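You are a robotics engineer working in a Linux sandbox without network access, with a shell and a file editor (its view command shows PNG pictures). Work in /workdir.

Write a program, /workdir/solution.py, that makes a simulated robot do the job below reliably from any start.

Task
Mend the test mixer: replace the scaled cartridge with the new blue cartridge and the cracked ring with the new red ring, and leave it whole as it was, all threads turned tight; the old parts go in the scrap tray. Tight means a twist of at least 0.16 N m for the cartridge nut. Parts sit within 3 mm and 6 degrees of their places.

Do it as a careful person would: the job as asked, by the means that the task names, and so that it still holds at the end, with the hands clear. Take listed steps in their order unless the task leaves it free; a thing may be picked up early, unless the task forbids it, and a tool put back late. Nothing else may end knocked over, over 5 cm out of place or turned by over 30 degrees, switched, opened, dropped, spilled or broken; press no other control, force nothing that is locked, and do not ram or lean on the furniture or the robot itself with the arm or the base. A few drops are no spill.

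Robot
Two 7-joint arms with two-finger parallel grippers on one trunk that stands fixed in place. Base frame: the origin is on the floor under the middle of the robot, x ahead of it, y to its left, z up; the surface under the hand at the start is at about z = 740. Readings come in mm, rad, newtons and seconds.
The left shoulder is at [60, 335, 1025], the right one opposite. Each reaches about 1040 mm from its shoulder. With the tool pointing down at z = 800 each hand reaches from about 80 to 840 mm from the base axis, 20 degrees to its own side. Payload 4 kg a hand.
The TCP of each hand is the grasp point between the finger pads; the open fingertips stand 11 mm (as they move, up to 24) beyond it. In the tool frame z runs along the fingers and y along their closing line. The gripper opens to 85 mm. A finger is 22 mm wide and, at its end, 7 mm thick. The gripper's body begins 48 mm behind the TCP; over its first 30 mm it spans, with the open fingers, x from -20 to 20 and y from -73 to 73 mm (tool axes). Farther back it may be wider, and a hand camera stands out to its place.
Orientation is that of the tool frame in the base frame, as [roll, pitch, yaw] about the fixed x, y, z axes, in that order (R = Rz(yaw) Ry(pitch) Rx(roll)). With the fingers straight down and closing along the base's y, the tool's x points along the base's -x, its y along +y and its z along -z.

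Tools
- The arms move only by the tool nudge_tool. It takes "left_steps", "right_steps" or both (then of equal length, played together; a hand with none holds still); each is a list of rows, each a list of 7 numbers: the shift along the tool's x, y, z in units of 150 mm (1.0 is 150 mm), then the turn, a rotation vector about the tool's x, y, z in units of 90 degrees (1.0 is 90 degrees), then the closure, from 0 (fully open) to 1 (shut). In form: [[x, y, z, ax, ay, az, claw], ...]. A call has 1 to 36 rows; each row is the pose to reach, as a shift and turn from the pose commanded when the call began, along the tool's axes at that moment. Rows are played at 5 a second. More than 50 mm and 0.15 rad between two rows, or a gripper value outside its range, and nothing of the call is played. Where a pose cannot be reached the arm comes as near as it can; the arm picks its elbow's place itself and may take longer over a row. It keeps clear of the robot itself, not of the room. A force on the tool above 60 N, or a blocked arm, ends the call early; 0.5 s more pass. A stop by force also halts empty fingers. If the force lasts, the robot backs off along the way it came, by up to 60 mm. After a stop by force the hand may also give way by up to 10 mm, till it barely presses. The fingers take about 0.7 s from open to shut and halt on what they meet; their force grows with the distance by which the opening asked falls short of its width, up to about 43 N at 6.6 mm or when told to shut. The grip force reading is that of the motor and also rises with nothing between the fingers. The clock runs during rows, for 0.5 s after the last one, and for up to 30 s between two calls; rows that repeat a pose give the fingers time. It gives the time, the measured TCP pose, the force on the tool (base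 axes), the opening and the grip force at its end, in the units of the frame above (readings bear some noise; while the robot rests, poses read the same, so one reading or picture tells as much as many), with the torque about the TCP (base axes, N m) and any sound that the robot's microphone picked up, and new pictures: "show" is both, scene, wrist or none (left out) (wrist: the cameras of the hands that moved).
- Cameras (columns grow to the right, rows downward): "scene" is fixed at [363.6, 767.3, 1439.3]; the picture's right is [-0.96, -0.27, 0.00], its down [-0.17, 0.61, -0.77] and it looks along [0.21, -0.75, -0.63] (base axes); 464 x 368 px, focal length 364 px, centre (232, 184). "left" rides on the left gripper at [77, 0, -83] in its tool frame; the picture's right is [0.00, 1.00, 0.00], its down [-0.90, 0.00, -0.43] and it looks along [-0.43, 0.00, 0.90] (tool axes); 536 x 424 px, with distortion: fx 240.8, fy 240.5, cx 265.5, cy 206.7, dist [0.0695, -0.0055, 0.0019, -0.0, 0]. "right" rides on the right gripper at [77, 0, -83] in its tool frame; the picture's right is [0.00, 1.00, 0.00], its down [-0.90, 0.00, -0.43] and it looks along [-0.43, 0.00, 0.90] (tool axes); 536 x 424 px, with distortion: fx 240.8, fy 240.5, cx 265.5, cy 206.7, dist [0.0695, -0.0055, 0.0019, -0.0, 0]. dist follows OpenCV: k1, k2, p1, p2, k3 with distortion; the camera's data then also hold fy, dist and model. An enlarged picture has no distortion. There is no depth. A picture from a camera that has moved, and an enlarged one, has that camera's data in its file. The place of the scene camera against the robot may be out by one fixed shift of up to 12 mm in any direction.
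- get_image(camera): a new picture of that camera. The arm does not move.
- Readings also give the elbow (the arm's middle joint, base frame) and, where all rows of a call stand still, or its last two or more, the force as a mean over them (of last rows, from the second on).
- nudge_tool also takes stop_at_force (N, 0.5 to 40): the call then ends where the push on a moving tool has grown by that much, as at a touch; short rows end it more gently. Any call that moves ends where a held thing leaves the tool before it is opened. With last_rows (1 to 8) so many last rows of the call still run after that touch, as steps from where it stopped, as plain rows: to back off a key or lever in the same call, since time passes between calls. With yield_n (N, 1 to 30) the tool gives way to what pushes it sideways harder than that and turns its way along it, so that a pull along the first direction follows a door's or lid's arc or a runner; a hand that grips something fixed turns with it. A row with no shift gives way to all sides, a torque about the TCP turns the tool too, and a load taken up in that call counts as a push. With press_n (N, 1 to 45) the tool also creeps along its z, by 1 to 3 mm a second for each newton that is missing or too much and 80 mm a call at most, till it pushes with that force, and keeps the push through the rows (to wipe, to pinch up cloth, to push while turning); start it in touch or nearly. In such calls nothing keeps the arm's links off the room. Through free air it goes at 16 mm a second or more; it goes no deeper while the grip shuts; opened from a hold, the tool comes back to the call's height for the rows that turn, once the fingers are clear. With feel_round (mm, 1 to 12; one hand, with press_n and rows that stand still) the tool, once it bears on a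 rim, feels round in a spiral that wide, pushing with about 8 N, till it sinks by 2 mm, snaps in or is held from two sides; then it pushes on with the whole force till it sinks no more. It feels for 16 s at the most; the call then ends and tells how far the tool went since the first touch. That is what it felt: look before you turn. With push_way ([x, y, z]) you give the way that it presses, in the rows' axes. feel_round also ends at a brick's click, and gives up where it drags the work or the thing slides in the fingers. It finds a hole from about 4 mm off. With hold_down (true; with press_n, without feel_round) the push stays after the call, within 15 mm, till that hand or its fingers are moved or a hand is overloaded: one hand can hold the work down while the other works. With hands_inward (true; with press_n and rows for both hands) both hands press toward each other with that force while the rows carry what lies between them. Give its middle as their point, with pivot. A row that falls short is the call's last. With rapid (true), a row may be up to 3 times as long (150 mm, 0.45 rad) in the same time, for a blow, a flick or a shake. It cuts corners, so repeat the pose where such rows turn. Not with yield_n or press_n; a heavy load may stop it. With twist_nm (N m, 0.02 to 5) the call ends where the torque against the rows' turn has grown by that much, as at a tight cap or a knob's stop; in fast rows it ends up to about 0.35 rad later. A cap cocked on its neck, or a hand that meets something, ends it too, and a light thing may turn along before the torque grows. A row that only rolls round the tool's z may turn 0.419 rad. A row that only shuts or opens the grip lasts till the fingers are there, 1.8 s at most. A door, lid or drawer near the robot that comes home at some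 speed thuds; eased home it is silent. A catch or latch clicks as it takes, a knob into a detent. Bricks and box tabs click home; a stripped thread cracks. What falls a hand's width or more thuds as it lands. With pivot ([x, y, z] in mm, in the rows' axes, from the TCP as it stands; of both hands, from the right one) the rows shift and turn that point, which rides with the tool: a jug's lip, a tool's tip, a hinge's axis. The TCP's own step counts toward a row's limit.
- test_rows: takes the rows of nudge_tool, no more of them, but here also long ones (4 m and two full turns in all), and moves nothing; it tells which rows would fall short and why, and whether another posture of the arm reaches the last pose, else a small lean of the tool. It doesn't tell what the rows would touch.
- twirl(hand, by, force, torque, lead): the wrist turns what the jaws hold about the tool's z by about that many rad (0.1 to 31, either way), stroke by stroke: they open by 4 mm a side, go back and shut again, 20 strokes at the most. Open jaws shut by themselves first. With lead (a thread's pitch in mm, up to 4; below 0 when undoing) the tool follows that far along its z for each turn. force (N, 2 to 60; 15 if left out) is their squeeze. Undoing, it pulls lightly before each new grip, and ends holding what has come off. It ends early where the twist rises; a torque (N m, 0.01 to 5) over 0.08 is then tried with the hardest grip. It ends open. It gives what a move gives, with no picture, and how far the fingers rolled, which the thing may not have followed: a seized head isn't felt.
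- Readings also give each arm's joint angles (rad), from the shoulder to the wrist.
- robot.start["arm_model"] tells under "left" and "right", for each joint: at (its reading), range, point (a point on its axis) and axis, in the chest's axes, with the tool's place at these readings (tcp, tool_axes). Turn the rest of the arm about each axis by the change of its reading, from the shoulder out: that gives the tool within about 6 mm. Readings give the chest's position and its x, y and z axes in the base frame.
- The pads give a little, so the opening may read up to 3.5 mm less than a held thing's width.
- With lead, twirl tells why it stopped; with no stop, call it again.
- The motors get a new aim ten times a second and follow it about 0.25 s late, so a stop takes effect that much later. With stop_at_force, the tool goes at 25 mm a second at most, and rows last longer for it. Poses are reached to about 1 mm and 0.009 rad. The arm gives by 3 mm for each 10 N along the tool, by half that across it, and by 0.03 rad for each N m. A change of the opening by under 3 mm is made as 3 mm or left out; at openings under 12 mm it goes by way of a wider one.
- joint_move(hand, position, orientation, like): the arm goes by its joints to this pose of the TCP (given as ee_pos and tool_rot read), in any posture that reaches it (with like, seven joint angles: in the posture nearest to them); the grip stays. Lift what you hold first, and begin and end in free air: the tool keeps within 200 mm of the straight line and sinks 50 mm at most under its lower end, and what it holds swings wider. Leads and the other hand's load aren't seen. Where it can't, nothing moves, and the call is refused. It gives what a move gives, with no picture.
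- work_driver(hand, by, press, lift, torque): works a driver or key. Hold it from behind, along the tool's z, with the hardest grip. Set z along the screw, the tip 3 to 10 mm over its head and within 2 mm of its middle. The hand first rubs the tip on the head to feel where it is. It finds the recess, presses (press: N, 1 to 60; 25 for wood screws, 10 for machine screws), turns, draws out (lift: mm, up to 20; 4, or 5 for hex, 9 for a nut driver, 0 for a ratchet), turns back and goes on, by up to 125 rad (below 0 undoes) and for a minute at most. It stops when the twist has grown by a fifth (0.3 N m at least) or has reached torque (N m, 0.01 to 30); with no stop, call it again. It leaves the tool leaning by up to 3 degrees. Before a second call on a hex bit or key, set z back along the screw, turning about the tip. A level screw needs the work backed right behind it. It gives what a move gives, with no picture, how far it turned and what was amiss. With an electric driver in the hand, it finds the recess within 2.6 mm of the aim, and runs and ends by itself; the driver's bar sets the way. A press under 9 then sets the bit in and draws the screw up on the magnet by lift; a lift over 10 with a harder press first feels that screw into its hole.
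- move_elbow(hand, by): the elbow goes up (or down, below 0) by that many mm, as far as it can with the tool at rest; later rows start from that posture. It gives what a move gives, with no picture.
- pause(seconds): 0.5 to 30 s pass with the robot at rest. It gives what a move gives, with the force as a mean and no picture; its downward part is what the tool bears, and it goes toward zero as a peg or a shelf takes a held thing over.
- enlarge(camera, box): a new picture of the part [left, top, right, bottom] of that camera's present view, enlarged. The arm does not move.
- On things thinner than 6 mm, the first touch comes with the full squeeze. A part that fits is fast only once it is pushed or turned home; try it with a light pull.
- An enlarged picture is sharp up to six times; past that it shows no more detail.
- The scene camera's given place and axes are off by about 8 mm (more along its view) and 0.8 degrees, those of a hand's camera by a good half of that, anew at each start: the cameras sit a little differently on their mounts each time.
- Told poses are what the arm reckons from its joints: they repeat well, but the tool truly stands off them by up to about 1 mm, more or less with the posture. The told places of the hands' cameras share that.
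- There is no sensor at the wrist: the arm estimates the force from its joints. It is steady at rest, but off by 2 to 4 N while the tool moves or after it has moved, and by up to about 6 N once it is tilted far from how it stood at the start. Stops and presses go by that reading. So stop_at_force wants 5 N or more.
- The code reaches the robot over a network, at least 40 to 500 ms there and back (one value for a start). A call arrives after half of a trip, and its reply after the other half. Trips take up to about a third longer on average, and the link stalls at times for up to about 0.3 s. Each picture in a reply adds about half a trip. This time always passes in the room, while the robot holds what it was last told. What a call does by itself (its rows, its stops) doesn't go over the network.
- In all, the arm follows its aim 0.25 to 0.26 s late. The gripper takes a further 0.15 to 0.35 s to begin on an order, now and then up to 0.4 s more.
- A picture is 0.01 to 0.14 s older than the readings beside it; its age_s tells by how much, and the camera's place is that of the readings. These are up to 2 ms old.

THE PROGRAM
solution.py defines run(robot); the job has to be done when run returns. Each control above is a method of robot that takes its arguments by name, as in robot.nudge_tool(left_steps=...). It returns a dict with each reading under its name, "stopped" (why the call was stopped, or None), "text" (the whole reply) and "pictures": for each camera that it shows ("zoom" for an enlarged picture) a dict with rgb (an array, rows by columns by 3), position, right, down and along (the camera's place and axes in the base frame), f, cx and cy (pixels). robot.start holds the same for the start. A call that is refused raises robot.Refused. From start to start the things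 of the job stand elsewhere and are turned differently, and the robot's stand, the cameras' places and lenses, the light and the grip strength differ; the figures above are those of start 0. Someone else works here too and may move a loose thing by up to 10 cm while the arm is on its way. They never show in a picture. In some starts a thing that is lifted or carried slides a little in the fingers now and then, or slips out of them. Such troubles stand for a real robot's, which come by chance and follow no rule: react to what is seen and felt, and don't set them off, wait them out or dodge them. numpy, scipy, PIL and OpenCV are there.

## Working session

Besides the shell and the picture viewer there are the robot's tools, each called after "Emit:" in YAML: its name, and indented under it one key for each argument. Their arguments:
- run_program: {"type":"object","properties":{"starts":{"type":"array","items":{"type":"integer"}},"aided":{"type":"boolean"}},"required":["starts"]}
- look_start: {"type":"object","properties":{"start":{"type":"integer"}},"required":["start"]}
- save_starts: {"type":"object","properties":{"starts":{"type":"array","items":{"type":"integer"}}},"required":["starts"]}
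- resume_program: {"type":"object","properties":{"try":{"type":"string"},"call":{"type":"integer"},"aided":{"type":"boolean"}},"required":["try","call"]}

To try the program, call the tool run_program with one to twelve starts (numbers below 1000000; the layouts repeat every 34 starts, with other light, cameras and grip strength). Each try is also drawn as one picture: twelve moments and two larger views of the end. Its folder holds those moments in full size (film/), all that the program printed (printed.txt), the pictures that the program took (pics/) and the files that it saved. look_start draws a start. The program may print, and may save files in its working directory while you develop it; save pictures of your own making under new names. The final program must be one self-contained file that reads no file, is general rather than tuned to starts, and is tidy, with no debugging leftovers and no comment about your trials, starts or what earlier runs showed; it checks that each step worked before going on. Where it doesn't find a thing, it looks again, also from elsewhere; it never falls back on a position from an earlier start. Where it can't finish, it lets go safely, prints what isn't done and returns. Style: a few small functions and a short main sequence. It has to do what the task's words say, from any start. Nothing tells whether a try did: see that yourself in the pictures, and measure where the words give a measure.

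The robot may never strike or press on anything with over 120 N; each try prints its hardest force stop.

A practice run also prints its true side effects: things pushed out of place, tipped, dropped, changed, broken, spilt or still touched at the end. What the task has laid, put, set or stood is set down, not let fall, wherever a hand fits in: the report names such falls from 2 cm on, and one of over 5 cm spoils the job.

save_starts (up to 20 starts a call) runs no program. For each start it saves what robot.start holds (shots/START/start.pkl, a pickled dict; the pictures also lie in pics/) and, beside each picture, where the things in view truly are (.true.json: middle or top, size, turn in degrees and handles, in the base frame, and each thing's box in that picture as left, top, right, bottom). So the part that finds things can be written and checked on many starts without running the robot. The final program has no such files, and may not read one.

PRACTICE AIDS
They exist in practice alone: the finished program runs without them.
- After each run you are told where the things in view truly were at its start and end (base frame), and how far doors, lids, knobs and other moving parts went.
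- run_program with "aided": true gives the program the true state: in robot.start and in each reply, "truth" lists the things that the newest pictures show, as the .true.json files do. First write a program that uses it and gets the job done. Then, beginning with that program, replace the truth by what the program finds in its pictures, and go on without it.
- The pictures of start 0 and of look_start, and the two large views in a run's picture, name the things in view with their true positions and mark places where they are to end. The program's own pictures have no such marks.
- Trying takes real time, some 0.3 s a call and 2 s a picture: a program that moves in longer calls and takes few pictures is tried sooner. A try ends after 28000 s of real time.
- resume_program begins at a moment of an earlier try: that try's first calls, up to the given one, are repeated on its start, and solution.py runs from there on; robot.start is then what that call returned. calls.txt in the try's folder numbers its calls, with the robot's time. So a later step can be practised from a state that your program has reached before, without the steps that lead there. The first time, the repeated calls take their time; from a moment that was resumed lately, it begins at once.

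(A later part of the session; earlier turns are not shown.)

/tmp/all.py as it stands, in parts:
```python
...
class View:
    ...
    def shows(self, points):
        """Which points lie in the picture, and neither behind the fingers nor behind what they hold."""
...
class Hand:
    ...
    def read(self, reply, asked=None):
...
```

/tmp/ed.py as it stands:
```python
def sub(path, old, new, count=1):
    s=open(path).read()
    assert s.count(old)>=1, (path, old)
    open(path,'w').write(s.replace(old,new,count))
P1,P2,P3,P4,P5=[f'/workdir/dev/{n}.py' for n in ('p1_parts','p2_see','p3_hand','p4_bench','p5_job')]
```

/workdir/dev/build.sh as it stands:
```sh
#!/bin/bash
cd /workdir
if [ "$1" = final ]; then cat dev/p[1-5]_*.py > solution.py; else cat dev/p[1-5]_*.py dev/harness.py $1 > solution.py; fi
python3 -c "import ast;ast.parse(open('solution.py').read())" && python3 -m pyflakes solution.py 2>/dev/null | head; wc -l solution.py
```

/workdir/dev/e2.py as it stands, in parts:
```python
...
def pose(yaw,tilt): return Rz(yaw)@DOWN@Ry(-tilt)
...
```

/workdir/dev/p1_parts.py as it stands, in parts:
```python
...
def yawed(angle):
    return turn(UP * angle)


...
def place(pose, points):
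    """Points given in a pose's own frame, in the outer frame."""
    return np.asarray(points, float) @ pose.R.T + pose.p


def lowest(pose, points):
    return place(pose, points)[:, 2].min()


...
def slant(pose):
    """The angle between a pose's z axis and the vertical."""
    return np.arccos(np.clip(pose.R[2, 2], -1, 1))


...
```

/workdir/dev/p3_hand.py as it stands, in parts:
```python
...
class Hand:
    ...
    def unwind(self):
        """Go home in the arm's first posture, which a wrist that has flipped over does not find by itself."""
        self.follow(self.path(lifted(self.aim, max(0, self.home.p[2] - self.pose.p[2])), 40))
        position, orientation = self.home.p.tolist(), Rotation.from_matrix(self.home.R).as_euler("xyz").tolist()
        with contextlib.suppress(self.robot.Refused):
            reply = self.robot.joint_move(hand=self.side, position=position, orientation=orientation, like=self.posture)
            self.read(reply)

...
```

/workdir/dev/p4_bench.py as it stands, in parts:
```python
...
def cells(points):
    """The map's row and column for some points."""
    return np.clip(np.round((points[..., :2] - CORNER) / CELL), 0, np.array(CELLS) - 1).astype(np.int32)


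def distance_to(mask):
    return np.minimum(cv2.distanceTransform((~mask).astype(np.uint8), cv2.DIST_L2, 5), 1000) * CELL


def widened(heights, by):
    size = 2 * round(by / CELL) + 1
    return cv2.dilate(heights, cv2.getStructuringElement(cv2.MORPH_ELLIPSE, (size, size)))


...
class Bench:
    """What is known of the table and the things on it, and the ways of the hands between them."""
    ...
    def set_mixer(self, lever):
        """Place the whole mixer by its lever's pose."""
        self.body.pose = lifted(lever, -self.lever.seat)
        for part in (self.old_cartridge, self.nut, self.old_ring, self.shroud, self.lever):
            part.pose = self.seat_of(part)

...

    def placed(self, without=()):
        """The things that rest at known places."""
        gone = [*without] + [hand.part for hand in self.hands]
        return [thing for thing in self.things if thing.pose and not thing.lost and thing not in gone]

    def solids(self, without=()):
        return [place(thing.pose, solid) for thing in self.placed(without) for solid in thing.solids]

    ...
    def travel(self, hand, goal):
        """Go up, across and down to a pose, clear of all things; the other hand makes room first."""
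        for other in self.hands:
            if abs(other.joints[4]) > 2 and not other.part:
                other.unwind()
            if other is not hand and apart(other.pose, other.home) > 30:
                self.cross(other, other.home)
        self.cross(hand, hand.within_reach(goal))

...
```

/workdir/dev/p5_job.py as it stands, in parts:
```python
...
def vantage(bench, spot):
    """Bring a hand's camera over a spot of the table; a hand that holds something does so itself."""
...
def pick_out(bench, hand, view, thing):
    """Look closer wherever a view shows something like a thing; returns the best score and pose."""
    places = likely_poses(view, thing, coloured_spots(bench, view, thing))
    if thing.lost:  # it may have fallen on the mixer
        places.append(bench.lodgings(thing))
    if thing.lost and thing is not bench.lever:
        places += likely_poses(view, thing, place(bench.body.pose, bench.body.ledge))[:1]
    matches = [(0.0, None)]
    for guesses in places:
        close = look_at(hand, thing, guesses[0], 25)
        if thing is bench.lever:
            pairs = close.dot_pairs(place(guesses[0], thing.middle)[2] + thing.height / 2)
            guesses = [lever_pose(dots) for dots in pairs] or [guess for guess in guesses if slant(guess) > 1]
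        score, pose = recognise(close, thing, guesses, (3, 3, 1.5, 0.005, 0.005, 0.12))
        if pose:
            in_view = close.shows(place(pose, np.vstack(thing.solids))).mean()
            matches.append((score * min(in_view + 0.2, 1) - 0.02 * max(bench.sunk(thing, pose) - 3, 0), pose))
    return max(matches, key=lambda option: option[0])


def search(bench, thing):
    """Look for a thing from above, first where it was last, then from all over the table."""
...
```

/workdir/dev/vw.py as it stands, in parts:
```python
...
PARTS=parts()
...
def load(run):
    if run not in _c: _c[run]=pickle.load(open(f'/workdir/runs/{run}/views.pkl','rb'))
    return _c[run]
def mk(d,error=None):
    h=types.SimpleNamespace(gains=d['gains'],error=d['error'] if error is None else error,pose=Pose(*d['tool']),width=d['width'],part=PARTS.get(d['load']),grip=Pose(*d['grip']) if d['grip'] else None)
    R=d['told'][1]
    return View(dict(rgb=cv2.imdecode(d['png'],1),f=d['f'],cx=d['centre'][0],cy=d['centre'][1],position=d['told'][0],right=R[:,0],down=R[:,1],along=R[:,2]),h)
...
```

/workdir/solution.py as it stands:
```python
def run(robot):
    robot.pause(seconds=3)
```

Emit:
resume_program:
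  try: "035_start30"
  call: 363

```text
start 30: the program ran to its end; ended at 783 s after 1 calls; force stops 0; side effects: hk lever was dropped, not set down; picture: runs/040_start30/film.png
truly, at the start (base frame, mm): blue cartridge middle [616.0, -221.0, 774.0], turned 161.0 degrees; red ring middle [719.0, 147.0, 745.0], turned 123.0 degrees; tap shroud middle [630.0, 50.0, 878.0], turned -90.0 degrees; mixer lever middle [595.0, 50.0, 916.0], turned -90.0 degrees; scrap tray top [503.0, 309.0, 744.0], turned -58.0 degrees; scrap tray middle [503.0, 309.0, 757.0], turned -58.0 degrees
truly, at the end (base frame, mm): blue cartridge middle [616.0, -221.0, 774.0], turned 161.0 degrees; red ring middle [719.0, 147.0, 745.0], turned 123.0 degrees; tap shroud middle [630.0, 50.0, 878.0], turned -90.0 degrees; mixer lever middle [371.0, -46.0, 752.0], turned 38.0 degrees; scaled cartridge middle [630.0, 50.0, 886.0], turned -90.0 degrees; scrap tray top [503.0, 309.0, 744.0], turned -58.0 degrees; scrap tray middle [503.0, 309.0, 757.0], turned -58.0 degrees
```

```bash
cd /workdir && cat > /tmp/w/t7.py <<'E'
import sys; sys.argv=['x']; __name__='m'
exec(open('/workdir/dev/vw.py').read())
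import re,collections
rows=[]
for f in sorted(glob.glob('/workdir/runs/03[245]_*/views.pkl')):
    run=f.split('/')[-2]; V=pickle.load(open(f,'rb'))
    l=open(f.replace('views.pkl','log.txt')).read().split('\n')[-2]
    body=np.array([float(x) for x in re.search(r'body \[(.*?)\]',l).group(1).split()])
    h=cv2.imread(f.replace('views.pkl','map.png'))[::-1,::-1,0]
    n,lab=cv2.connectedComponents((h>0).astype(np.uint8))
    ground=np.isin(lab,[k for k in range(1,n) if h[lab==k].max()>230])
    dist=distance_to(ground)
    for d in V:
        for fit in d['fits']:
            if fit['spread']!=(3,3,1.5,0.005,0.005,0.12) or fit['name'] not in('lever','shroud') or fit['score']<0.42: continue
            p=Pose(*fit['pose']); t=fit['true']; part=PARTS[fit['name']]
            if t is None: continue
            wrong=np.linalg.norm((p.p-t[:3])[:2])>60 or abs(p.p[2]-t[2])>60
            if np.linalg.norm((p.p-body)[:2])<135 and p.p[2]>820: continue
            v=mk(d); pts=place(p,np.vstack(part.solids)); cam=v.camera.p
            behind=cam+(pts-cam)*((cam[2]-TABLE)/(cam[2]-pts[:,2:]))
            sh=v.shows(pts); dd=dist[tuple(cells(behind).T)]
            sunk=max(TABLE-lowest(p,part.solids[0])-3,0)*0.02
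            out=[fit['score']*min((sh&(dd>m)).mean()+0.2,1)-sunk for m in(-1,0,10)]
            rows.append((wrong,fit['name'],run,d['n'],round(slant(p),1),np.round(p.p),np.round(out,2)))
    del V
for k in range(3):
    w=sorted([r for r in rows if r[0]],key=lambda r:-r[-1][k])
    print(k,'false>0.48:',sum(r[-1][k]>0.48 for r in w))
    for r in w[:6]: print('  ',r[1:])
print('true changed',[r[1:] for r in rows if not r[0] and r[-1][2]<r[-1][0]-0.01])
print('true on rim',sorted(float(r[-1][0]) for r in rows if not r[0] and r[1]=='lever' and 1.3<r[4]<1.85))
E
python3 /tmp/w/t7.py
```

```text
0 false>0.48: 35
   ('lever', '035_start27', 167, np.float64(3.1), array([476., 265., 764.]), array([0.86, 0.86, 0.86]))
   ('lever', '035_start9', 143, np.float64(3.1), array([ 503., -519.,  762.]), array([0.82, 0.82, 0.82]))
   ('lever', '035_start27', 168, np.float64(3.1), array([476., 265., 763.]), array([0.81, 0.81, 0.81]))
   ('lever', '035_start9', 140, np.float64(3.1), array([ 503., -519.,  763.]), array([0.8, 0.8, 0.8]))
   ('lever', '035_start27', 41, np.float64(3.1), array([492., 289., 763.]), array([0.79, 0.79, 0.79]))
   ('lever', '035_start27', 45, np.float64(3.1), array([524., 281., 763.]), array([0.77, 0.77, 0.77]))
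1 false>0.48: 17
   ('lever', '035_start27', 167, np.float64(3.1), array([476., 265., 764.]), array([0.86, 0.86, 0.86]))
   ('lever', '035_start9', 143, np.float64(3.1), array([ 503., -519.,  762.]), array([0.82, 0.82, 0.82]))
   ('lever', '035_start27', 168, np.float64(3.1), array([476., 265., 763.]), array([0.81, 0.81, 0.81]))
   ('lever', '035_start9', 140, np.float64(3.1), array([ 503., -519.,  763.]), array([0.8, 0.8, 0.8]))
   ('lever', '035_start27', 41, np.float64(3.1), array([492., 289., 763.]), array([0.79, 0.79, 0.79]))
   ('lever', '035_start27', 45, np.float64(3.1), array([524., 281., 763.]), array([0.77, 0.77, 0.77]))
2 false>0.48: 17
   ('lever', '035_start27', 167, np.float64(3.1), array([476., 265., 764.]), array([0.86, 0.86, 0.86]))
   ('lever', '035_start9', 143, np.float64(3.1), array([ 503., -519.,  762.]), array([0.82, 0.82, 0.82]))
   ('lever', '035_start27', 168, np.float64(3.1), array([476., 265., 763.]), array([0.81, 0.81, 0.81]))
   ('lever', '035_start9', 140, np.float64(3.1), array([ 503., -519.,  763.]), array([0.8, 0.8, 0.8]))
   ('lever', '035_start27', 41, np.float64(3.1), array([492., 289., 763.]), array([0.79, 0.79, 0.79]))
   ('lever', '035_start27', 45, np.float64(3.1), array([524., 281., 763.]), array([0.77, 0.77, 0.77]))
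true changed []
true on rim [0.05, 0.07, 0.09, 0.18, 0.25, 0.25, 0.27, 0.29, 0.3, 0.31, 0.33, 0.34, 0.38, 0.4, 0.41, 0.44, 0.45, 0.46, 0.47, 0.47, 0.47, 0.48, 0.48, 0.49, 0.51, 0.51, 0.51, 0.51, 0.52, 0.52, 0.52, 0.52, 0.53, 0.53, 0.53, 0.53, 0.54, 0.54, 0.55, 0.56, 0.56, 0.56, 0.56, 0.56, 0.58, 0.58, 0.58, 0.58, 0.58, 0.58, 0.59, 0.59, 0.59, 0.61, 0.61, 0.63, 0.63, 0.64]
```

```bash
cd /workdir && sed -i "s/            if np.linalg.norm((p.p-body)/            if t[3]>170 and slant(p)>2.8: wrong=np.linalg.norm((p.p-t[:3])[:2])>80\n&/" /tmp/w/t7.py && python3 /tmp/w/t7.py | head -21
```

```text
0 false>0.48: 20
   ('lever', '035_start14', 456, np.float64(2.1), array([ 856., -389.,  775.]), array([0.59, 0.26, 0.12]))
   ('lever', '035_start14', 457, np.float64(2.1), array([ 856., -389.,  775.]), array([0.59, 0.27, 0.12]))
   ('lever', '035_start9', 99, np.float64(2.1), array([ 725., -470.,  786.]), array([0.59, 0.14, 0.12]))
   ('lever', '035_start14', 513, np.float64(2.1), array([ 855., -391.,  775.]), array([0.58, 0.29, 0.12]))
   ('lever', '035_start14', 512, np.float64(2.1), array([ 858., -369.,  774.]), array([0.54, 0.28, 0.11]))
   ('lever', '035_start14', 84, np.float64(2.1), array([ 849., -398.,  779.]), array([0.53, 0.33, 0.12]))
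1 false>0.48: 2
   ('lever', '035_start9', 79, np.float64(1.6), array([ 511., -158.,  765.]), array([0.52, 0.52, 0.52]))
   ('lever', '035_start9', 61, np.float64(1.6), array([ 511., -159.,  765.]), array([0.51, 0.51, 0.51]))
   ('lever', '035_start14', 32, np.float64(1.9), array([ 897., -509.,  771.]), array([0.49, 0.47, 0.45]))
   ('lever', '035_start14', 391, np.float64(1.6), array([ 846., -187.,  766.]), array([0.47, 0.47, 0.26]))
   ('lever', '035_start27', 139, np.float64(1.6), array([ 728., -149.,  767.]), array([0.47, 0.47, 0.47]))
   ('lever', '035_start14', 594, np.float64(1.6), array([ 846., -180.,  767.]), array([0.46, 0.46, 0.26]))
2 false>0.48: 2
   ('lever', '035_start9', 79, np.float64(1.6), array([ 511., -158.,  765.]), array([0.52, 0.52, 0.52]))
   ('lever', '035_start9', 61, np.float64(1.6), array([ 511., -159.,  765.]), array([0.51, 0.51, 0.51]))
   ('lever', '035_start27', 139, np.float64(1.6), array([ 728., -149.,  767.]), array([0.47, 0.47, 0.47]))
   ('lever', '035_start14', 31, np.float64(1.9), array([ 910., -521.,  774.]), array([0.45, 0.45, 0.45]))
   ('lever', '035_start14', 32, np.float64(1.9), array([ 897., -509.,  771.]), array([0.49, 0.47, 0.45]))
   ('shroud', '032_start20', 65, np.float64(1.5), array([597., -76., 780.]), array([0.44, 0.44, 0.44]))
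```

```bash
cd /workdir && grep -v "score 0.[0-3]\|nothing\|pick_out" runs/035_start9/log.txt | grep -v "nudge [rl] [0-9]*  p" | awk '{n=substr($0,2,3)+0} n>=86 && n<=200' | cut -c1-200 | head -70; python3 dev/vw.py 035_start9 61 79 035_start27 139 035_start14 31
```

```text
[ 86  156.4] TROUBLE the lever slipped out of the fingers
[ 87  158.0] search lever
[ 91  161.1]   see 37 r lever  score 0.72 (0.72 0.72) p [527.81 -92.22 738.49] axis [0. 0. 1.] yaw -117.8 moved [-0.35 -0.1  -1.81] ERR [-0.39 -0.68 -1.51] true tilt/yaw [  0. -28.] 0.7s
[ 92  161.1]   see 38 r lever  score 0.71 (0.71 0.71) p [527.85 -92.15 738.23] axis [0. 0. 1.] yaw -117.3 moved [-0.41 -0.04 -2.07] ERR [-0.35 -0.62 -1.77] true tilt/yaw [  0. -28.] 0.7s
[ 93  161.1]   see 39 r lever  score 0.61 (0.64 0.61) p [529.09 -91.49 745.1 ] axis [-0.  0.  1.] yaw -116.6 moved [-0.44  0.55 -7.99] ERR [0.89 0.05 5.1 ] true tilt/yaw [  0. -28.] 0.5s
[ 94  161.1]   see 40 r lever  score 0.58 (0.64 0.58) p [529.57 -91.11 746.69] axis [-0. -0.  1.] yaw -117.0 moved [-0.19  0.64 -6.41] ERR [1.37 0.43 6.69] true tilt/yaw [  0. -28.] 0.5s
[ 95  161.1] fit lever shroud
[ 95  161.1]   plan lever NONE
[ 95  161.1] lay_aside lever
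[ 95  161.1]   plan lever NONE
[ 95  161.1]   plan red ring right lean -0.00 rolls 3.96 3.16 [ 533.24 -178.19  765.33] [380.  -80.  765.3] 0.4s
[ 95  161.1] take red ring
[ 95  161.1]   plan red ring right lean -0.00 rolls 3.96 3.16 [ 533.24 -178.19  765.33] [380.  -80.  765.3] 0.4s
[ 98  180.8]   see 42 r red ring  score 0.83 (0.83 0.83) p [ 533.94 -179.09  739.42] axis [0. 0. 1.] yaw 0.7 moved [ 0.71 -0.96 -0.62] ERR [-0.06 -0.09 -0.58] true tilt/yaw [  0. 158.] 0.4s
[100  184.6]     nudge r 6 {'stop_at_force': 7.0} p [ 534.  -179.2  765. ] F [ 1.9 -1.5  1.8] Tz 0.12 w 54.5 j [ 0.2  0.8 -0.2  1.7  0.2  0.7 -1. ] 
[102  187.7] bring_over right
[106  192.4]   see 43 r red ring  score 0.75 (0.78 0.75) p [379.07 -80.41 810.86] axis [-0. -0.  1.] yaw -139.7 moved [-0.67  0.34 -1.24] ERR [-0.93  0.59 -1.14] true tilt/yaw [   1. -118.] 0.4s
[106  192.4] set_down right
[107  199.5]     nudge r 30 {'stop_at_force': 7.0} p [380.2 -80.4 764.4] F [-0.8 -1.7  2.4] Tz 0.17 w 33.1 j [ 0.4  0.7 -0.4  2.   0.5  0.5 -0.6] STOP stopped in row 30 (right hand): the force on the 
[107  199.5] let_go right red ring
[110  202.2]   see 44 r red ring  score 0.82 (0.83 0.82) p [380.44 -80.25 739.23] axis [ 0. -0.  1.] yaw -142.4 moved [ 0.44 -0.25 -0.77] ERR [ 0.44 -0.25 -0.77] true tilt/yaw [   0. -121.] 0.4s
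[110  202.2]   plan lever NONE
[110  202.2] push_out lever
[115  216.8]     nudge r 16 {'stop_at_force': 7.0} p [566.5 -96.8 781.6] F [ 2.7 -0.6  1.3] Tz 0.33 w 0.0 j [-0.7  1.7 -1.5  1.6  1.   0.8  2.5] 
[116  223.6]     nudge r 31 {'stop_at_force': 10} p [ 484.4 -130.9  782.9] F [4.9 1.3 2. ] Tz 0.33 w 0.0 j [-0.9  1.7 -1.4  1.9  1.   0.7  2.4] 
[117  225.5] search lever
[122  233.9]   see 46 r lever  score 0.49 (0.57 0.49) p [528.5  -92.44 739.43] axis [-0. -0.  1.] yaw -120.2 moved [-0.24 -0.04 -0.87] ERR [-0.17 -1.17 -0.57] true tilt/yaw [  0. -27.] 0.8s
[123  233.9]   see 47 r lever ASKEW score 0.57 (0.64 0.48) p [530.36 -91.51 740.27] axis [-0.08 -0.05  1.  ] yaw -113.6 moved [ -1.41  -1.29 -12.83] ERR [ 1.7  -0.25  0.27] true tilt/yaw [  0. -27.] 0
[124  233.9]   see 48 r lever ASKEW score 0.50 (0.58 0.49) p [524.04 -97.91 725.16] axis [0.07 0.11 0.99] yaw -119.4 moved [ -4.66  -5.56 -15.14] ERR [ -4.62  -6.65 -14.84] true tilt/yaw [  0. -27.] 0
[125  233.9]   see 49 r lever ASKEW score 0.57 (0.65 0.49) p [531.49 -91.28 743.55] axis [-0.1  -0.02  0.99] yaw -113.9 moved [-0.28 -1.08 -9.54] ERR [ 2.83 -0.02  3.55] true tilt/yaw [  0. -27.] 0.6s
[130  252.4]   see 53 r lever ASKEW score 0.41 (0.47 0.31 0.46 0.34 0.49 0.39) p [ 519.52 -141.85  770.8 ] axis [-0.89  0.45 -0.02] yaw -116.0 moved [-1.98 -3.02  4.81] ERR [ -9.14 -50.59  30.8 ] true
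[136  273.4]   see 58 r lever  score 0.75 (0.75 0.75) p [528.7  -91.8  738.41] axis [0. 0. 1.] yaw -115.8 moved [ 0.16  0.4  -1.89] ERR [ 0.04 -0.54 -1.59] true tilt/yaw [  0. -27.] 0.6s
[137  273.4]   see 59 r lever  score 0.75 (0.75 0.75) p [528.76 -91.8  738.41] axis [0. 0. 1.] yaw -118.3 moved [ 0.19  0.39 -1.89] ERR [ 0.1  -0.54 -1.59] true tilt/yaw [  0. -27.] 0.6s
[138  273.4]   see 60 r lever ASKEW score 0.51 (0.57 0.50 0.48 0.47 0.48 0.47) p [ 509.86 -159.4   750.63] axis [-0.89  0.46  0.02] yaw 65.2 moved [  0.06  -4.41 -15.36] ERR [-18.8  -68.14  10.63] tru
[139  273.4]   see 61 r lever  score 0.51 (0.54 0.51 0.48 0.50 0.49 0.50) p [ 510.91 -158.56  764.95] axis [-0.89  0.45  0.  ] yaw 63.1 moved [ 3.61  1.43 -1.04] ERR [-17.75 -67.3   24.95] true tilt/y
[140  273.4]   plan lever NONE
[140  273.4] push_out lever
[144  297.6]     nudge r 16 {'stop_at_force': 7.0} p [567.4 -95.1 782. ] F [ 1.7 -1.1  0.9] Tz 0.17 w 0.0 j [-0.7  1.7 -1.5  1.6  0.9  0.8  2.6] 
[145  304.2]     nudge r 30 {'stop_at_force': 10} p [ 485.  -129.6  782.7] F [4.9 0.7 3.8] Tz 0.24 w 0.0 j [-0.8  1.6 -1.4  1.9  1.   0.7  2.5] 
[146  306.1] search lever
[151  314.3]   see 64 r lever  score 0.48 (0.55 0.48) p [528.2  -91.25 738.58] axis [ 0. -0.  1.] yaw -118.3 moved [-0.53 -0.04 -1.72] ERR [-1.46 -0.99 -1.42] true tilt/yaw [  0. -27.] 0.7s
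[152  314.3]   see 65 r lever ASKEW score 0.43 (0.51 0.40) p [527.16 -89.33 737.62] axis [ 0.03 -0.13  0.99] yaw -118.8 moved [ -4.68  -0.2  -15.47] ERR [-2.5   0.93 -2.38] true tilt/yaw [  0. -27.] 0
[153  314.3]   see 66 r lever  score 0.47 (0.53 0.47) p [528.08 -91.55 738.01] axis [ 0. -0.  1.] yaw -117.6 moved [-0.69 -0.31 -2.29] ERR [-1.58 -1.29 -1.99] true tilt/yaw [  0. -27.] 0.6s
[154  314.3]   see 67 r lever ASKEW score 0.56 (0.63 0.48) p [530.1  -90.66 739.55] axis [-0.08 -0.03  1.  ] yaw -113.3 moved [ -1.75  -1.53 -13.54] ERR [ 0.43 -0.4  -0.45] true tilt/yaw [  0. -27.] 0
[165  349.1]   see 76 r lever  score 0.76 (0.76 0.76) p [528.52 -90.69 738.29] axis [0. 0. 1.] yaw -115.8 moved [ 0.18  0.43 -2.01] ERR [-1.15 -0.43 -1.71] true tilt/yaw [  0. -27.] 0.6s
[166  349.1]   see 77 r lever  score 0.76 (0.77 0.76) p [528.58 -90.73 738.25] axis [0. 0. 1.] yaw -116.4 moved [ 0.23  0.43 -2.05] ERR [-1.08 -0.47 -1.75] true tilt/yaw [  0. -27.] 0.6s
[167  349.1]   see 78 r lever ASKEW score 0.51 (0.58 0.50 0.46 0.49 0.49 0.49) p [ 510.46 -158.01  757.27] axis [-0.89  0.45  0.02] yaw 65.5 moved [ 0.66 -3.02 -8.73] ERR [-19.2  -67.75  17.27] true t
[168  349.1]   see 79 r lever  score 0.52 (0.58 0.52 0.49 0.49 0.48 0.49) p [ 511.21 -157.79  765.07] axis [-0.89  0.45 -0.  ] yaw 63.3 moved [ 3.91 -0.3  -0.93] ERR [-18.45 -67.53  25.07] true tilt/y
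[169  349.1]   plan lever NONE
[169  349.1] push_out lever
[173  372.9]     nudge r 16 {'stop_at_force': 7.0} p [ 570.4 -110.3  785.7] F [ 3.  -0.7  0.3] Tz 0.32 w 0.0 j [-0.4  1.1 -0.5  1.6 -0.7  0.8 -0.9] 
[174  379.6]     nudge r 31 {'stop_at_force': 10} p [ 480.3 -111.1  785.8] F [ 4.2 -1.  -1.9] Tz 0.46 w 0.0 j [-0.5  1.1 -0.6  1.9 -0.8  0.5 -0.7] 
[175  381.8] search lever
[180  389.9]   see 82 r lever  score 0.66 (0.65 0.66) p [450.41 -89.58 738.31] axis [0. 0. 1.] yaw -114.8 moved [-0.25  0.13  0.21] ERR [-1.78 -1.04 -1.69] true tilt/yaw [  0. -28.] 0.7s
[181  389.9]   see 83 r lever  score 0.66 (0.66 0.66) p [450.24 -89.55 737.95] axis [ 0. -0.  1.] yaw -117.5 moved [-0.42  0.12 -0.15] ERR [-1.96 -1.01 -2.05] true tilt/yaw [  0. -28.] 0.6s
[182  389.9]   see 84 r lever  score 0.66 (0.66 0.66) p [450.41 -89.46 738.28] axis [ 0. -0.  1.] yaw -119.9 moved [-1.22 -0.14 -2.02] ERR [-1.79 -0.92 -1.72] true tilt/yaw [  0. -28.] 0.7s
[183  389.9]   see 85 r lever  score 0.66 (0.66 0.66) p [450.65 -89.5  738.84] axis [0. 0. 1.] yaw -116.1 moved [-0.99 -0.21 -1.46] ERR [-1.55 -0.97 -1.16] true tilt/yaw [  0. -28.] 0.7s
[184  389.9]   plan lever right lean -0.08 rolls 2.89 3.44 [450.11 -90.15 764.79] [ 439.24 -459.46  764.67] 0.9s
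[184  389.9] take lever
[184  389.9]   plan lever right lean -0.08 rolls 2.89 3.44 [450.11 -90.15 764.79] [ 439.24 -459.46  764.67] 0.9s
[187  411.3]   see 87 r lever  score 0.69 (0.69 0.69) p [452.58 -88.65 740.08] axis [0.01 0.   1.  ] yaw -115.2 moved [ 1.94  0.86 -0.04] ERR [ 0.39 -0.11  0.08] true tilt/yaw [  0. -28.] 0.8s
[189  416.3]     nudge r 11 {'stop_at_force': 7.0} p [452.6 -89.7 765. ] F [ 0.6 -0.2  2.3] Tz 0.01 w 72.5 j [ 0.2  0.8 -0.4  1.9  0.6  0.5 -0.2] 
[191  420.1] bring_over right
[195  425.2]   see 88 r lever  score 0.78 (0.78 0.78) p [ 440.77 -459.66  812.26] axis [-0.  0.  1.] yaw 160.1 moved [ 0.19  0.43 -0.52] ERR [ 0.56 -0.3   0.26] true tilt/yaw [   0. -111.] 0.7s
[195  425.2] set_down right
[196  432.6]     nudge r 30 {'stop_at_force': 7.0} p [ 439.9 -459.8  765. ] F [-0.3 -1.1  1.5] Tz -0.03 w 51.3 j [-0.4  0.6 -0.1  2.1  0.2  0.3 -0.5] STOP stopped in row 30 (right hand): the force on 
[196  432.6] let_go right lever
[199  435.6]   see 89 r lever  score 0.69 (0.69 0.69) p [ 440.67 -459.59  738.92] axis [ 0.01 -0.    1.  ] yaw 160.7 moved [ 0.67  0.41 -1.08] ERR [ 0.05 -0.36 -1.08] true tilt/yaw [   0. -109.] 0.8s
[199  435.6]   plan lever right lean -0.00 rolls 3.16 3.61 [ 440.83 -459.63  764.03] [630.37 -50.15 927.73] 0.1s
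```

View /tmp/a.png

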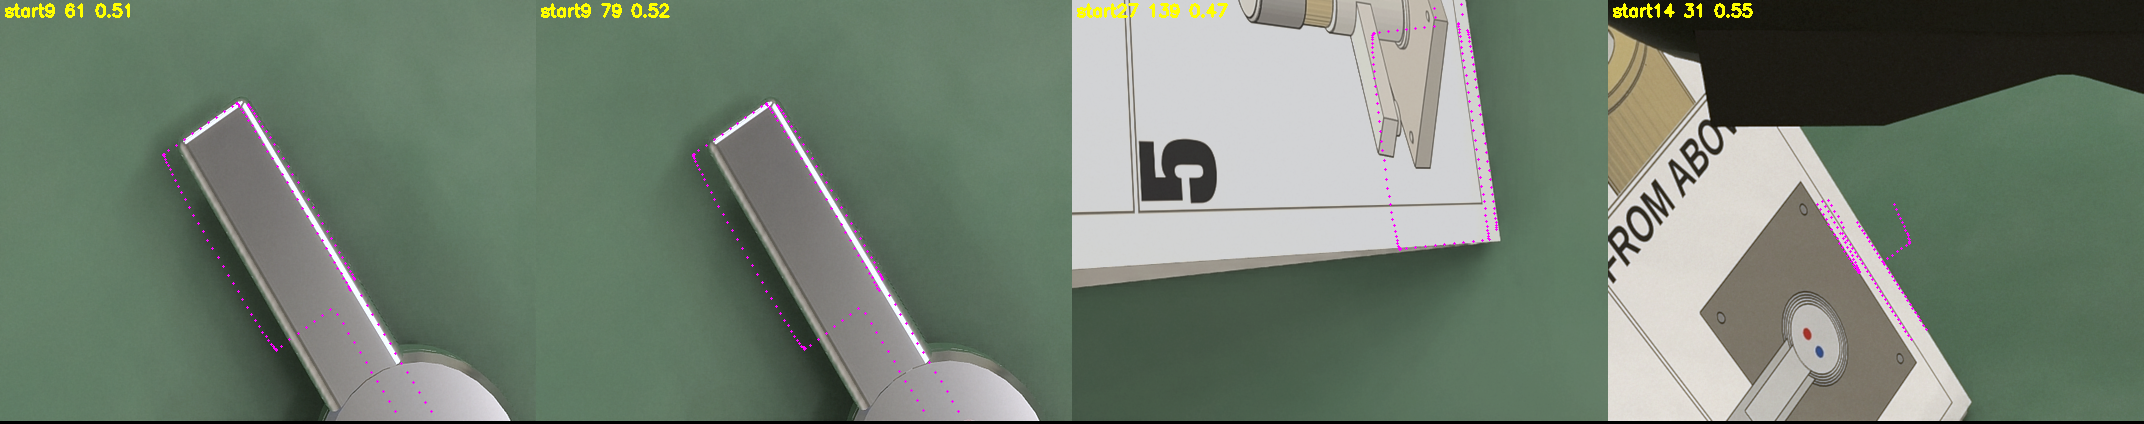

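```bash
cd /workdir && cat > /tmp/w/e8.py <<'E'
exec(open('/tmp/ed.py').read())
sub(P4, '''    def placed(self, without=()):
''', '''    def before_card(self, view, points):
        """Which points a view shows against the card."""
        rays = points - view.camera.p
        behind = view.camera.p + rays * (TABLE - view.camera.p[2]) / rays[:, 2:]
        return widened(self.ground, 10)[tuple(cells(behind).T)] > TABLE

    def placed(self, without=()):
''')
sub(P5, '''            in_view = close.shows(place(pose, np.vstack(thing.solids))).mean()
            matches.append((score * min(in_view + 0.2, 1) - 0.02 * max(bench.sunk(thing, pose) - 3, 0), pose))
''', '''            points = place(pose, np.vstack(thing.solids))
            plain = close.shows(points)
            if thing.colour == "chrome":  # the card's paper and lines can pass for it
                plain &= ~bench.before_card(close, points)
            matches.append((score * min(plain.mean() + 0.2, 1) - 0.02 * max(bench.sunk(thing, pose) - 3, 0), pose))
''')
E
python3 /tmp/w/e8.py; grep -B6 "fell short" runs/035_start14/log.txt | grep nudge | cut -c1-150 | head -12; grep -A8 "push_out" runs/035_start14/log.txt | grep "nudge" | cut -c1-170 | sed -n 1,7p; python3 dev/vw.py 035_start14 70 71 128 129
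```

```text
[807 1795.9]     nudge r 7  p [ 731.4 -220.7 1058.5] F [ 1.1 -0.7  1.8] Tz -0.04 w 85.3 j [ 3.1 -1.1  1.7  0.5  1.3  1.8  1.9] 
[808 1796.8]     nudge r 2  p [ 728.3 -215.6 1058.7] F [ 1.2 -0.9  0.2] Tz -0.01 w 85.3 j [ 3.1 -1.1  1.7  0.5  1.3  1.8  1.9] 
[809 1798.8]     nudge r 6  p [ 808.7 -382.7 1059.9] F [ 0.5 -0.2  0.3] Tz -0.05 w 85.3 j [ 2.9 -1.1  1.7  0.4  1.3  1.6  2. ] 
[824 1822.5]     nudge r 7  p [ 730.5 -220.6 1059.6] F [1.2 0.4 0.7] Tz -0.05 w 85.3 j [ 3.1 -1.1  1.7  0.5  1.3  1.8  2.5] 
[825 1823.4]     nudge r 2  p [ 728.  -215.8 1059. ] F [ 1.1 -0.1 -0.4] Tz -0.11 w 85.3 j [ 3.1 -1.1  1.7  0.5  1.3  1.8  2.5] 
[826 1826.0]     nudge r 6  p [ 809.1 -380.6 1060.1] F [1.9 0.1 0.7] Tz -0.08 w 85.3 j [ 2.9 -1.1  1.7  0.4  1.4  1.6  2.5] 
[841 1851.2]     nudge r 7  p [ 731.3 -221.5 1059.8] F [1.7 0.  0.6] Tz -0.03 w 85.3 j [ 3.1 -1.   1.7  0.5  1.2  1.8  1.2] 
[842 1852.0]     nudge r 2  p [ 728.2 -216.3 1058.8] F [1.4 0.  0.5] Tz -0.01 w 85.3 j [ 3.1 -1.1  1.7  0.5  1.3  1.8  1.2] 
[843 1854.6]     nudge r 6  p [ 810.5 -381.3 1061. ] F [ 0.1 -0.4 -1.5] Tz -0.21 w 85.3 j [ 2.9 -1.1  1.7  0.3  1.4  1.6  1.3] 
[858 1884.6]     nudge r 7  p [ 731.2 -221.8 1059.8] F [ 0.1 -1.6  0.5] Tz -0.02 w 85.3 j [ 3.1 -1.1  1.7  0.5  1.3  1.8 -0.1] 
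[859 1885.4]     nudge r 2  p [ 728.1 -216.6 1059.9] F [ 1.5 -1.5  0.4] Tz -0.06 w 85.3 j [ 3.1 -1.1  1.7  0.5  1.2  1.8 -0.1] 
[860 1888.0]     nudge r 6  p [ 810.7 -380.6 1058.9] F [-0.2 -1.1  0.4] Tz -0.13 w 85.3 j [ 2.9 -1.1  1.7  0.3  1.3  1.6 -0. ] 
[195  394.8]     nudge r 2  p [ 330.5 -431.1 1080.3] F [0.6 0.5 1.5] Tz -0.03 w 0.0 j [-1.4 -0.  -1.   1.8 -0.   1.4  2.5] 
[196  397.4]     nudge l 9  p [ 330.1  428.9 1079.2] F [-0.1  0.4 -0.7] Tz -0.10 w 85.3 j [-1.1 -0.1 -0.7  1.8 -0.   1.4  2.5] 
[197  400.6]     nudge r 12  p [ 516.1 -121.5  843.8] F [0.3 0.3 0.7] Tz 0.09 w 0.0 j [-0.6  1.  -0.9  1.8 -0.2  0.6  1.7] 
[198  404.4]     nudge r 16 {'stop_at_force': 7.0} p [ 515.8 -121.6  804.2] F [ 2.7 -0.5  1.4] Tz 0.44 w 0.0 j [-0.6  1.1 -0.9  1.8 -0.1  0.5  1.7] 
[199  408.5]     nudge r 17 {'stop_at_force': 10} p [516.2 -82.1 805.9] F [ 0.4 -2.7  7.1] Tz 0.19 w 0.0 j [-0.5  1.1 -0.9  1.8 -0.2  0.4  1.7] 
[200  409.9]     nudge r 4  p [ 516.6 -121.   801.7] F [1.  0.8 0.7] Tz 0.16 w 0.0 j [-0.6  1.1 -0.9  1.8 -0.1  0.5  1.7] 
[201  411.4]     nudge r 4  p [ 516.6 -121.6  887.6] F [2.  0.  0.2] Tz 0.33 w 0.0 j [-0.6  0.9 -0.9  1.8 -0.2  0.6  1.6] 
```

View /tmp/a.png

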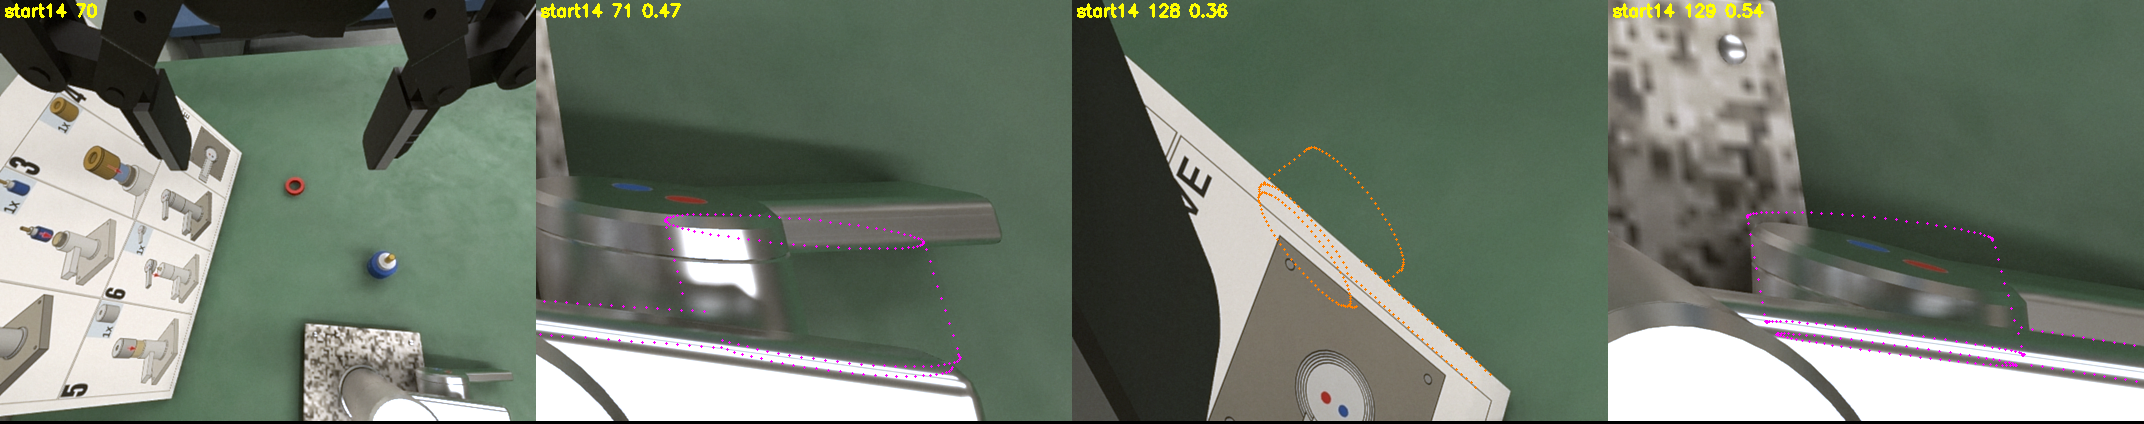

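```bash
cd /workdir && python3 - <<'E'
import glob,re,numpy as np
for f in sorted(glob.glob('runs/0[23]*/log.txt')):
    J=[np.array(m.split(),float) for m in re.findall(r' j \[(.*?)\]',open(f).read())]
    if not J: continue
    J=np.abs(np.array(J))
    if J[:,0].max()>2 or J[:,2].max()>2.5: print(f,J.max(0),(J[:,0]>2).sum(),len(J))
E
```

```text
runs/020_start22/log.txt [2.1 1.4 1.8 2.4 2.6 1.9 3. ] 1 191
runs/020_start3/log.txt [3.1 1.7 2.7 2.4 2.6 2.  2.8] 40 136
runs/021_start18/log.txt [3.1 1.4 2.4 2.1 1.4 2.  2.8] 8 218
runs/023_start35/log.txt [2.2 1.5 2.7 2.4 2.6 1.8 3.1] 1 144
runs/024_start2/log.txt [2.1 1.4 2.6 2.4 1.2 1.8 2.7] 1 92
runs/026_start15/log.txt [2.8 1.4 2.6 2.2 1.2 1.8 3. ] 5 95
runs/027_start13/log.txt [3.1 1.9 2.7 2.1 1.3 2.1 3.1] 134 350
runs/027_start3/log.txt [3.1 1.4 2.7 2.3 1.3 2.  2.8] 8 269
runs/030_start0/log.txt [3.1 1.5 2.5 2.1 1.4 1.9 3.1] 13 252
runs/030_start3/log.txt [3.1 1.4 2.2 2.3 1.7 2.  2.7] 8 208
runs/031_start0/log.txt [3.1 1.3 3.1 2.3 1.6 1.9 3.1] 16 152
runs/031_start3/log.txt [3.1 1.4 2.3 2.3 1.7 2.  2.8] 8 306
runs/031_start6/log.txt [2.5 1.3 2.3 2.1 1.4 1.9 2.8] 35 326
runs/031_start9/log.txt [2.6 1.3 2.1 2.2 1.2 1.8 2.8] 6 267
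runs/032_start4/log.txt [3.1 1.4 2.2 2.1 1.6 1.9 2.9] 12 438
runs/035_start14/log.txt [3.1 1.6 2.2 2.1 1.6 1.8 3.1] 32 263
runs/035_start30/log.txt [2.7 1.8 2.5 2.1 1.3 1.8 3. ] 28 244
```

```bash
cd /workdir && cat > /tmp/w/e9.py <<'E'
exec(open('/tmp/ed.py').read())
sub(P4, '''            if abs(other.joints[4]) > 2 and not other.part:
''', '''            if (abs(other.joints[0]) > 2.6 or abs(other.joints[4]) > 2) and not other.part:
''')
sub(P3, '''which a wrist that has flipped over does not find by itself."""''', '''which a shoulder or wrist that has flipped does not find by itself."""''')
E
python3 /tmp/w/e9.py; awk 'length>120 {print FILENAME": "FNR}' dev/p[1-5]*.py; cat > dev/x9.py <<'E'

def _run(robot):
    pics = {s: robot._r.get_image(camera=s)["pictures"][s] for s in ("left", "right")}
    robot.start = dict(robot.start, pictures=pics)
    bench = Bench(robot)
    for hand in bench.hands:
        hand.posture = [0.5 * hand.sign, 0.2, 0, 1.3, 0, 1.7, 2.5]
    bench.set_mixer(Pose(np.array([630, -50, 852.]) + UP * 52, yawed(np.pi)))
    for spot in ([690, -200], [400, -200]):
        h = vantage(bench, np.array(spot, float)); print(h.pose.p, h.joints)
E
dev/build.sh dev/x9.py
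```

```text
1466 solution.py
```

Emit:
resume_program:
  try: "035_start14"
  call: 809

```text
start 14: the program ran to its end; ended at 1815 s after 6 calls; force stops 0; side effects: none; picture: runs/041_start14/film.png
truly, at the start (base frame, mm): blue cartridge middle [615.0, -168.0, 774.0], turned 71.0 degrees; red ring middle [728.0, -356.0, 745.0], turned 34.0 degrees; tap shroud middle [630.0, -50.0, 878.0], turned -90.0 degrees; mixer lever middle [595.0, -50.0, 916.0], turned -90.0 degrees; scrap tray top [627.0, 294.0, 744.0], turned -106.0 degrees
truly, at the end (base frame, mm): blue cartridge middle [594.0, -213.0, 774.0], turned 62.0 degrees; red ring middle [728.0, -356.0, 745.0], turned 34.0 degrees; tap shroud middle [630.0, -50.0, 878.0], turned -90.0 degrees; mixer lever middle [520.0, -58.0, 772.0], turned -10.0 degrees; scaled cartridge middle [630.0, -51.0, 886.0], turned -90.0 degrees; scrap tray top [627.0, 294.0, 744.0], turned -106.0 degrees
[ 720.3 -194.2 1061.3] [0.218, 0.915, 0.089, 0.375, -0.072, 1.73, 2.768]
[ 427.6 -189.3 1060.2] [0.358, 0.202, -0.01, 1.585, 0.007, 1.347, 2.749]
```

```bash
cd /workdir && mkdir -p dev/old/v42 && cp dev/p[1-5]_*.py dev/old/v42/ && dev/build.sh final && cp solution.py dev/old/final_042.py && grep -n "open(\|truth\|pickle\|print(" solution.py
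```

```text
1348 solution.py
1325:            print(f"Trouble: {trouble}.")
1348:    print("Not done: " + "; ".join(step[0] for step in steps) if steps else "The mixer is mended.")
```

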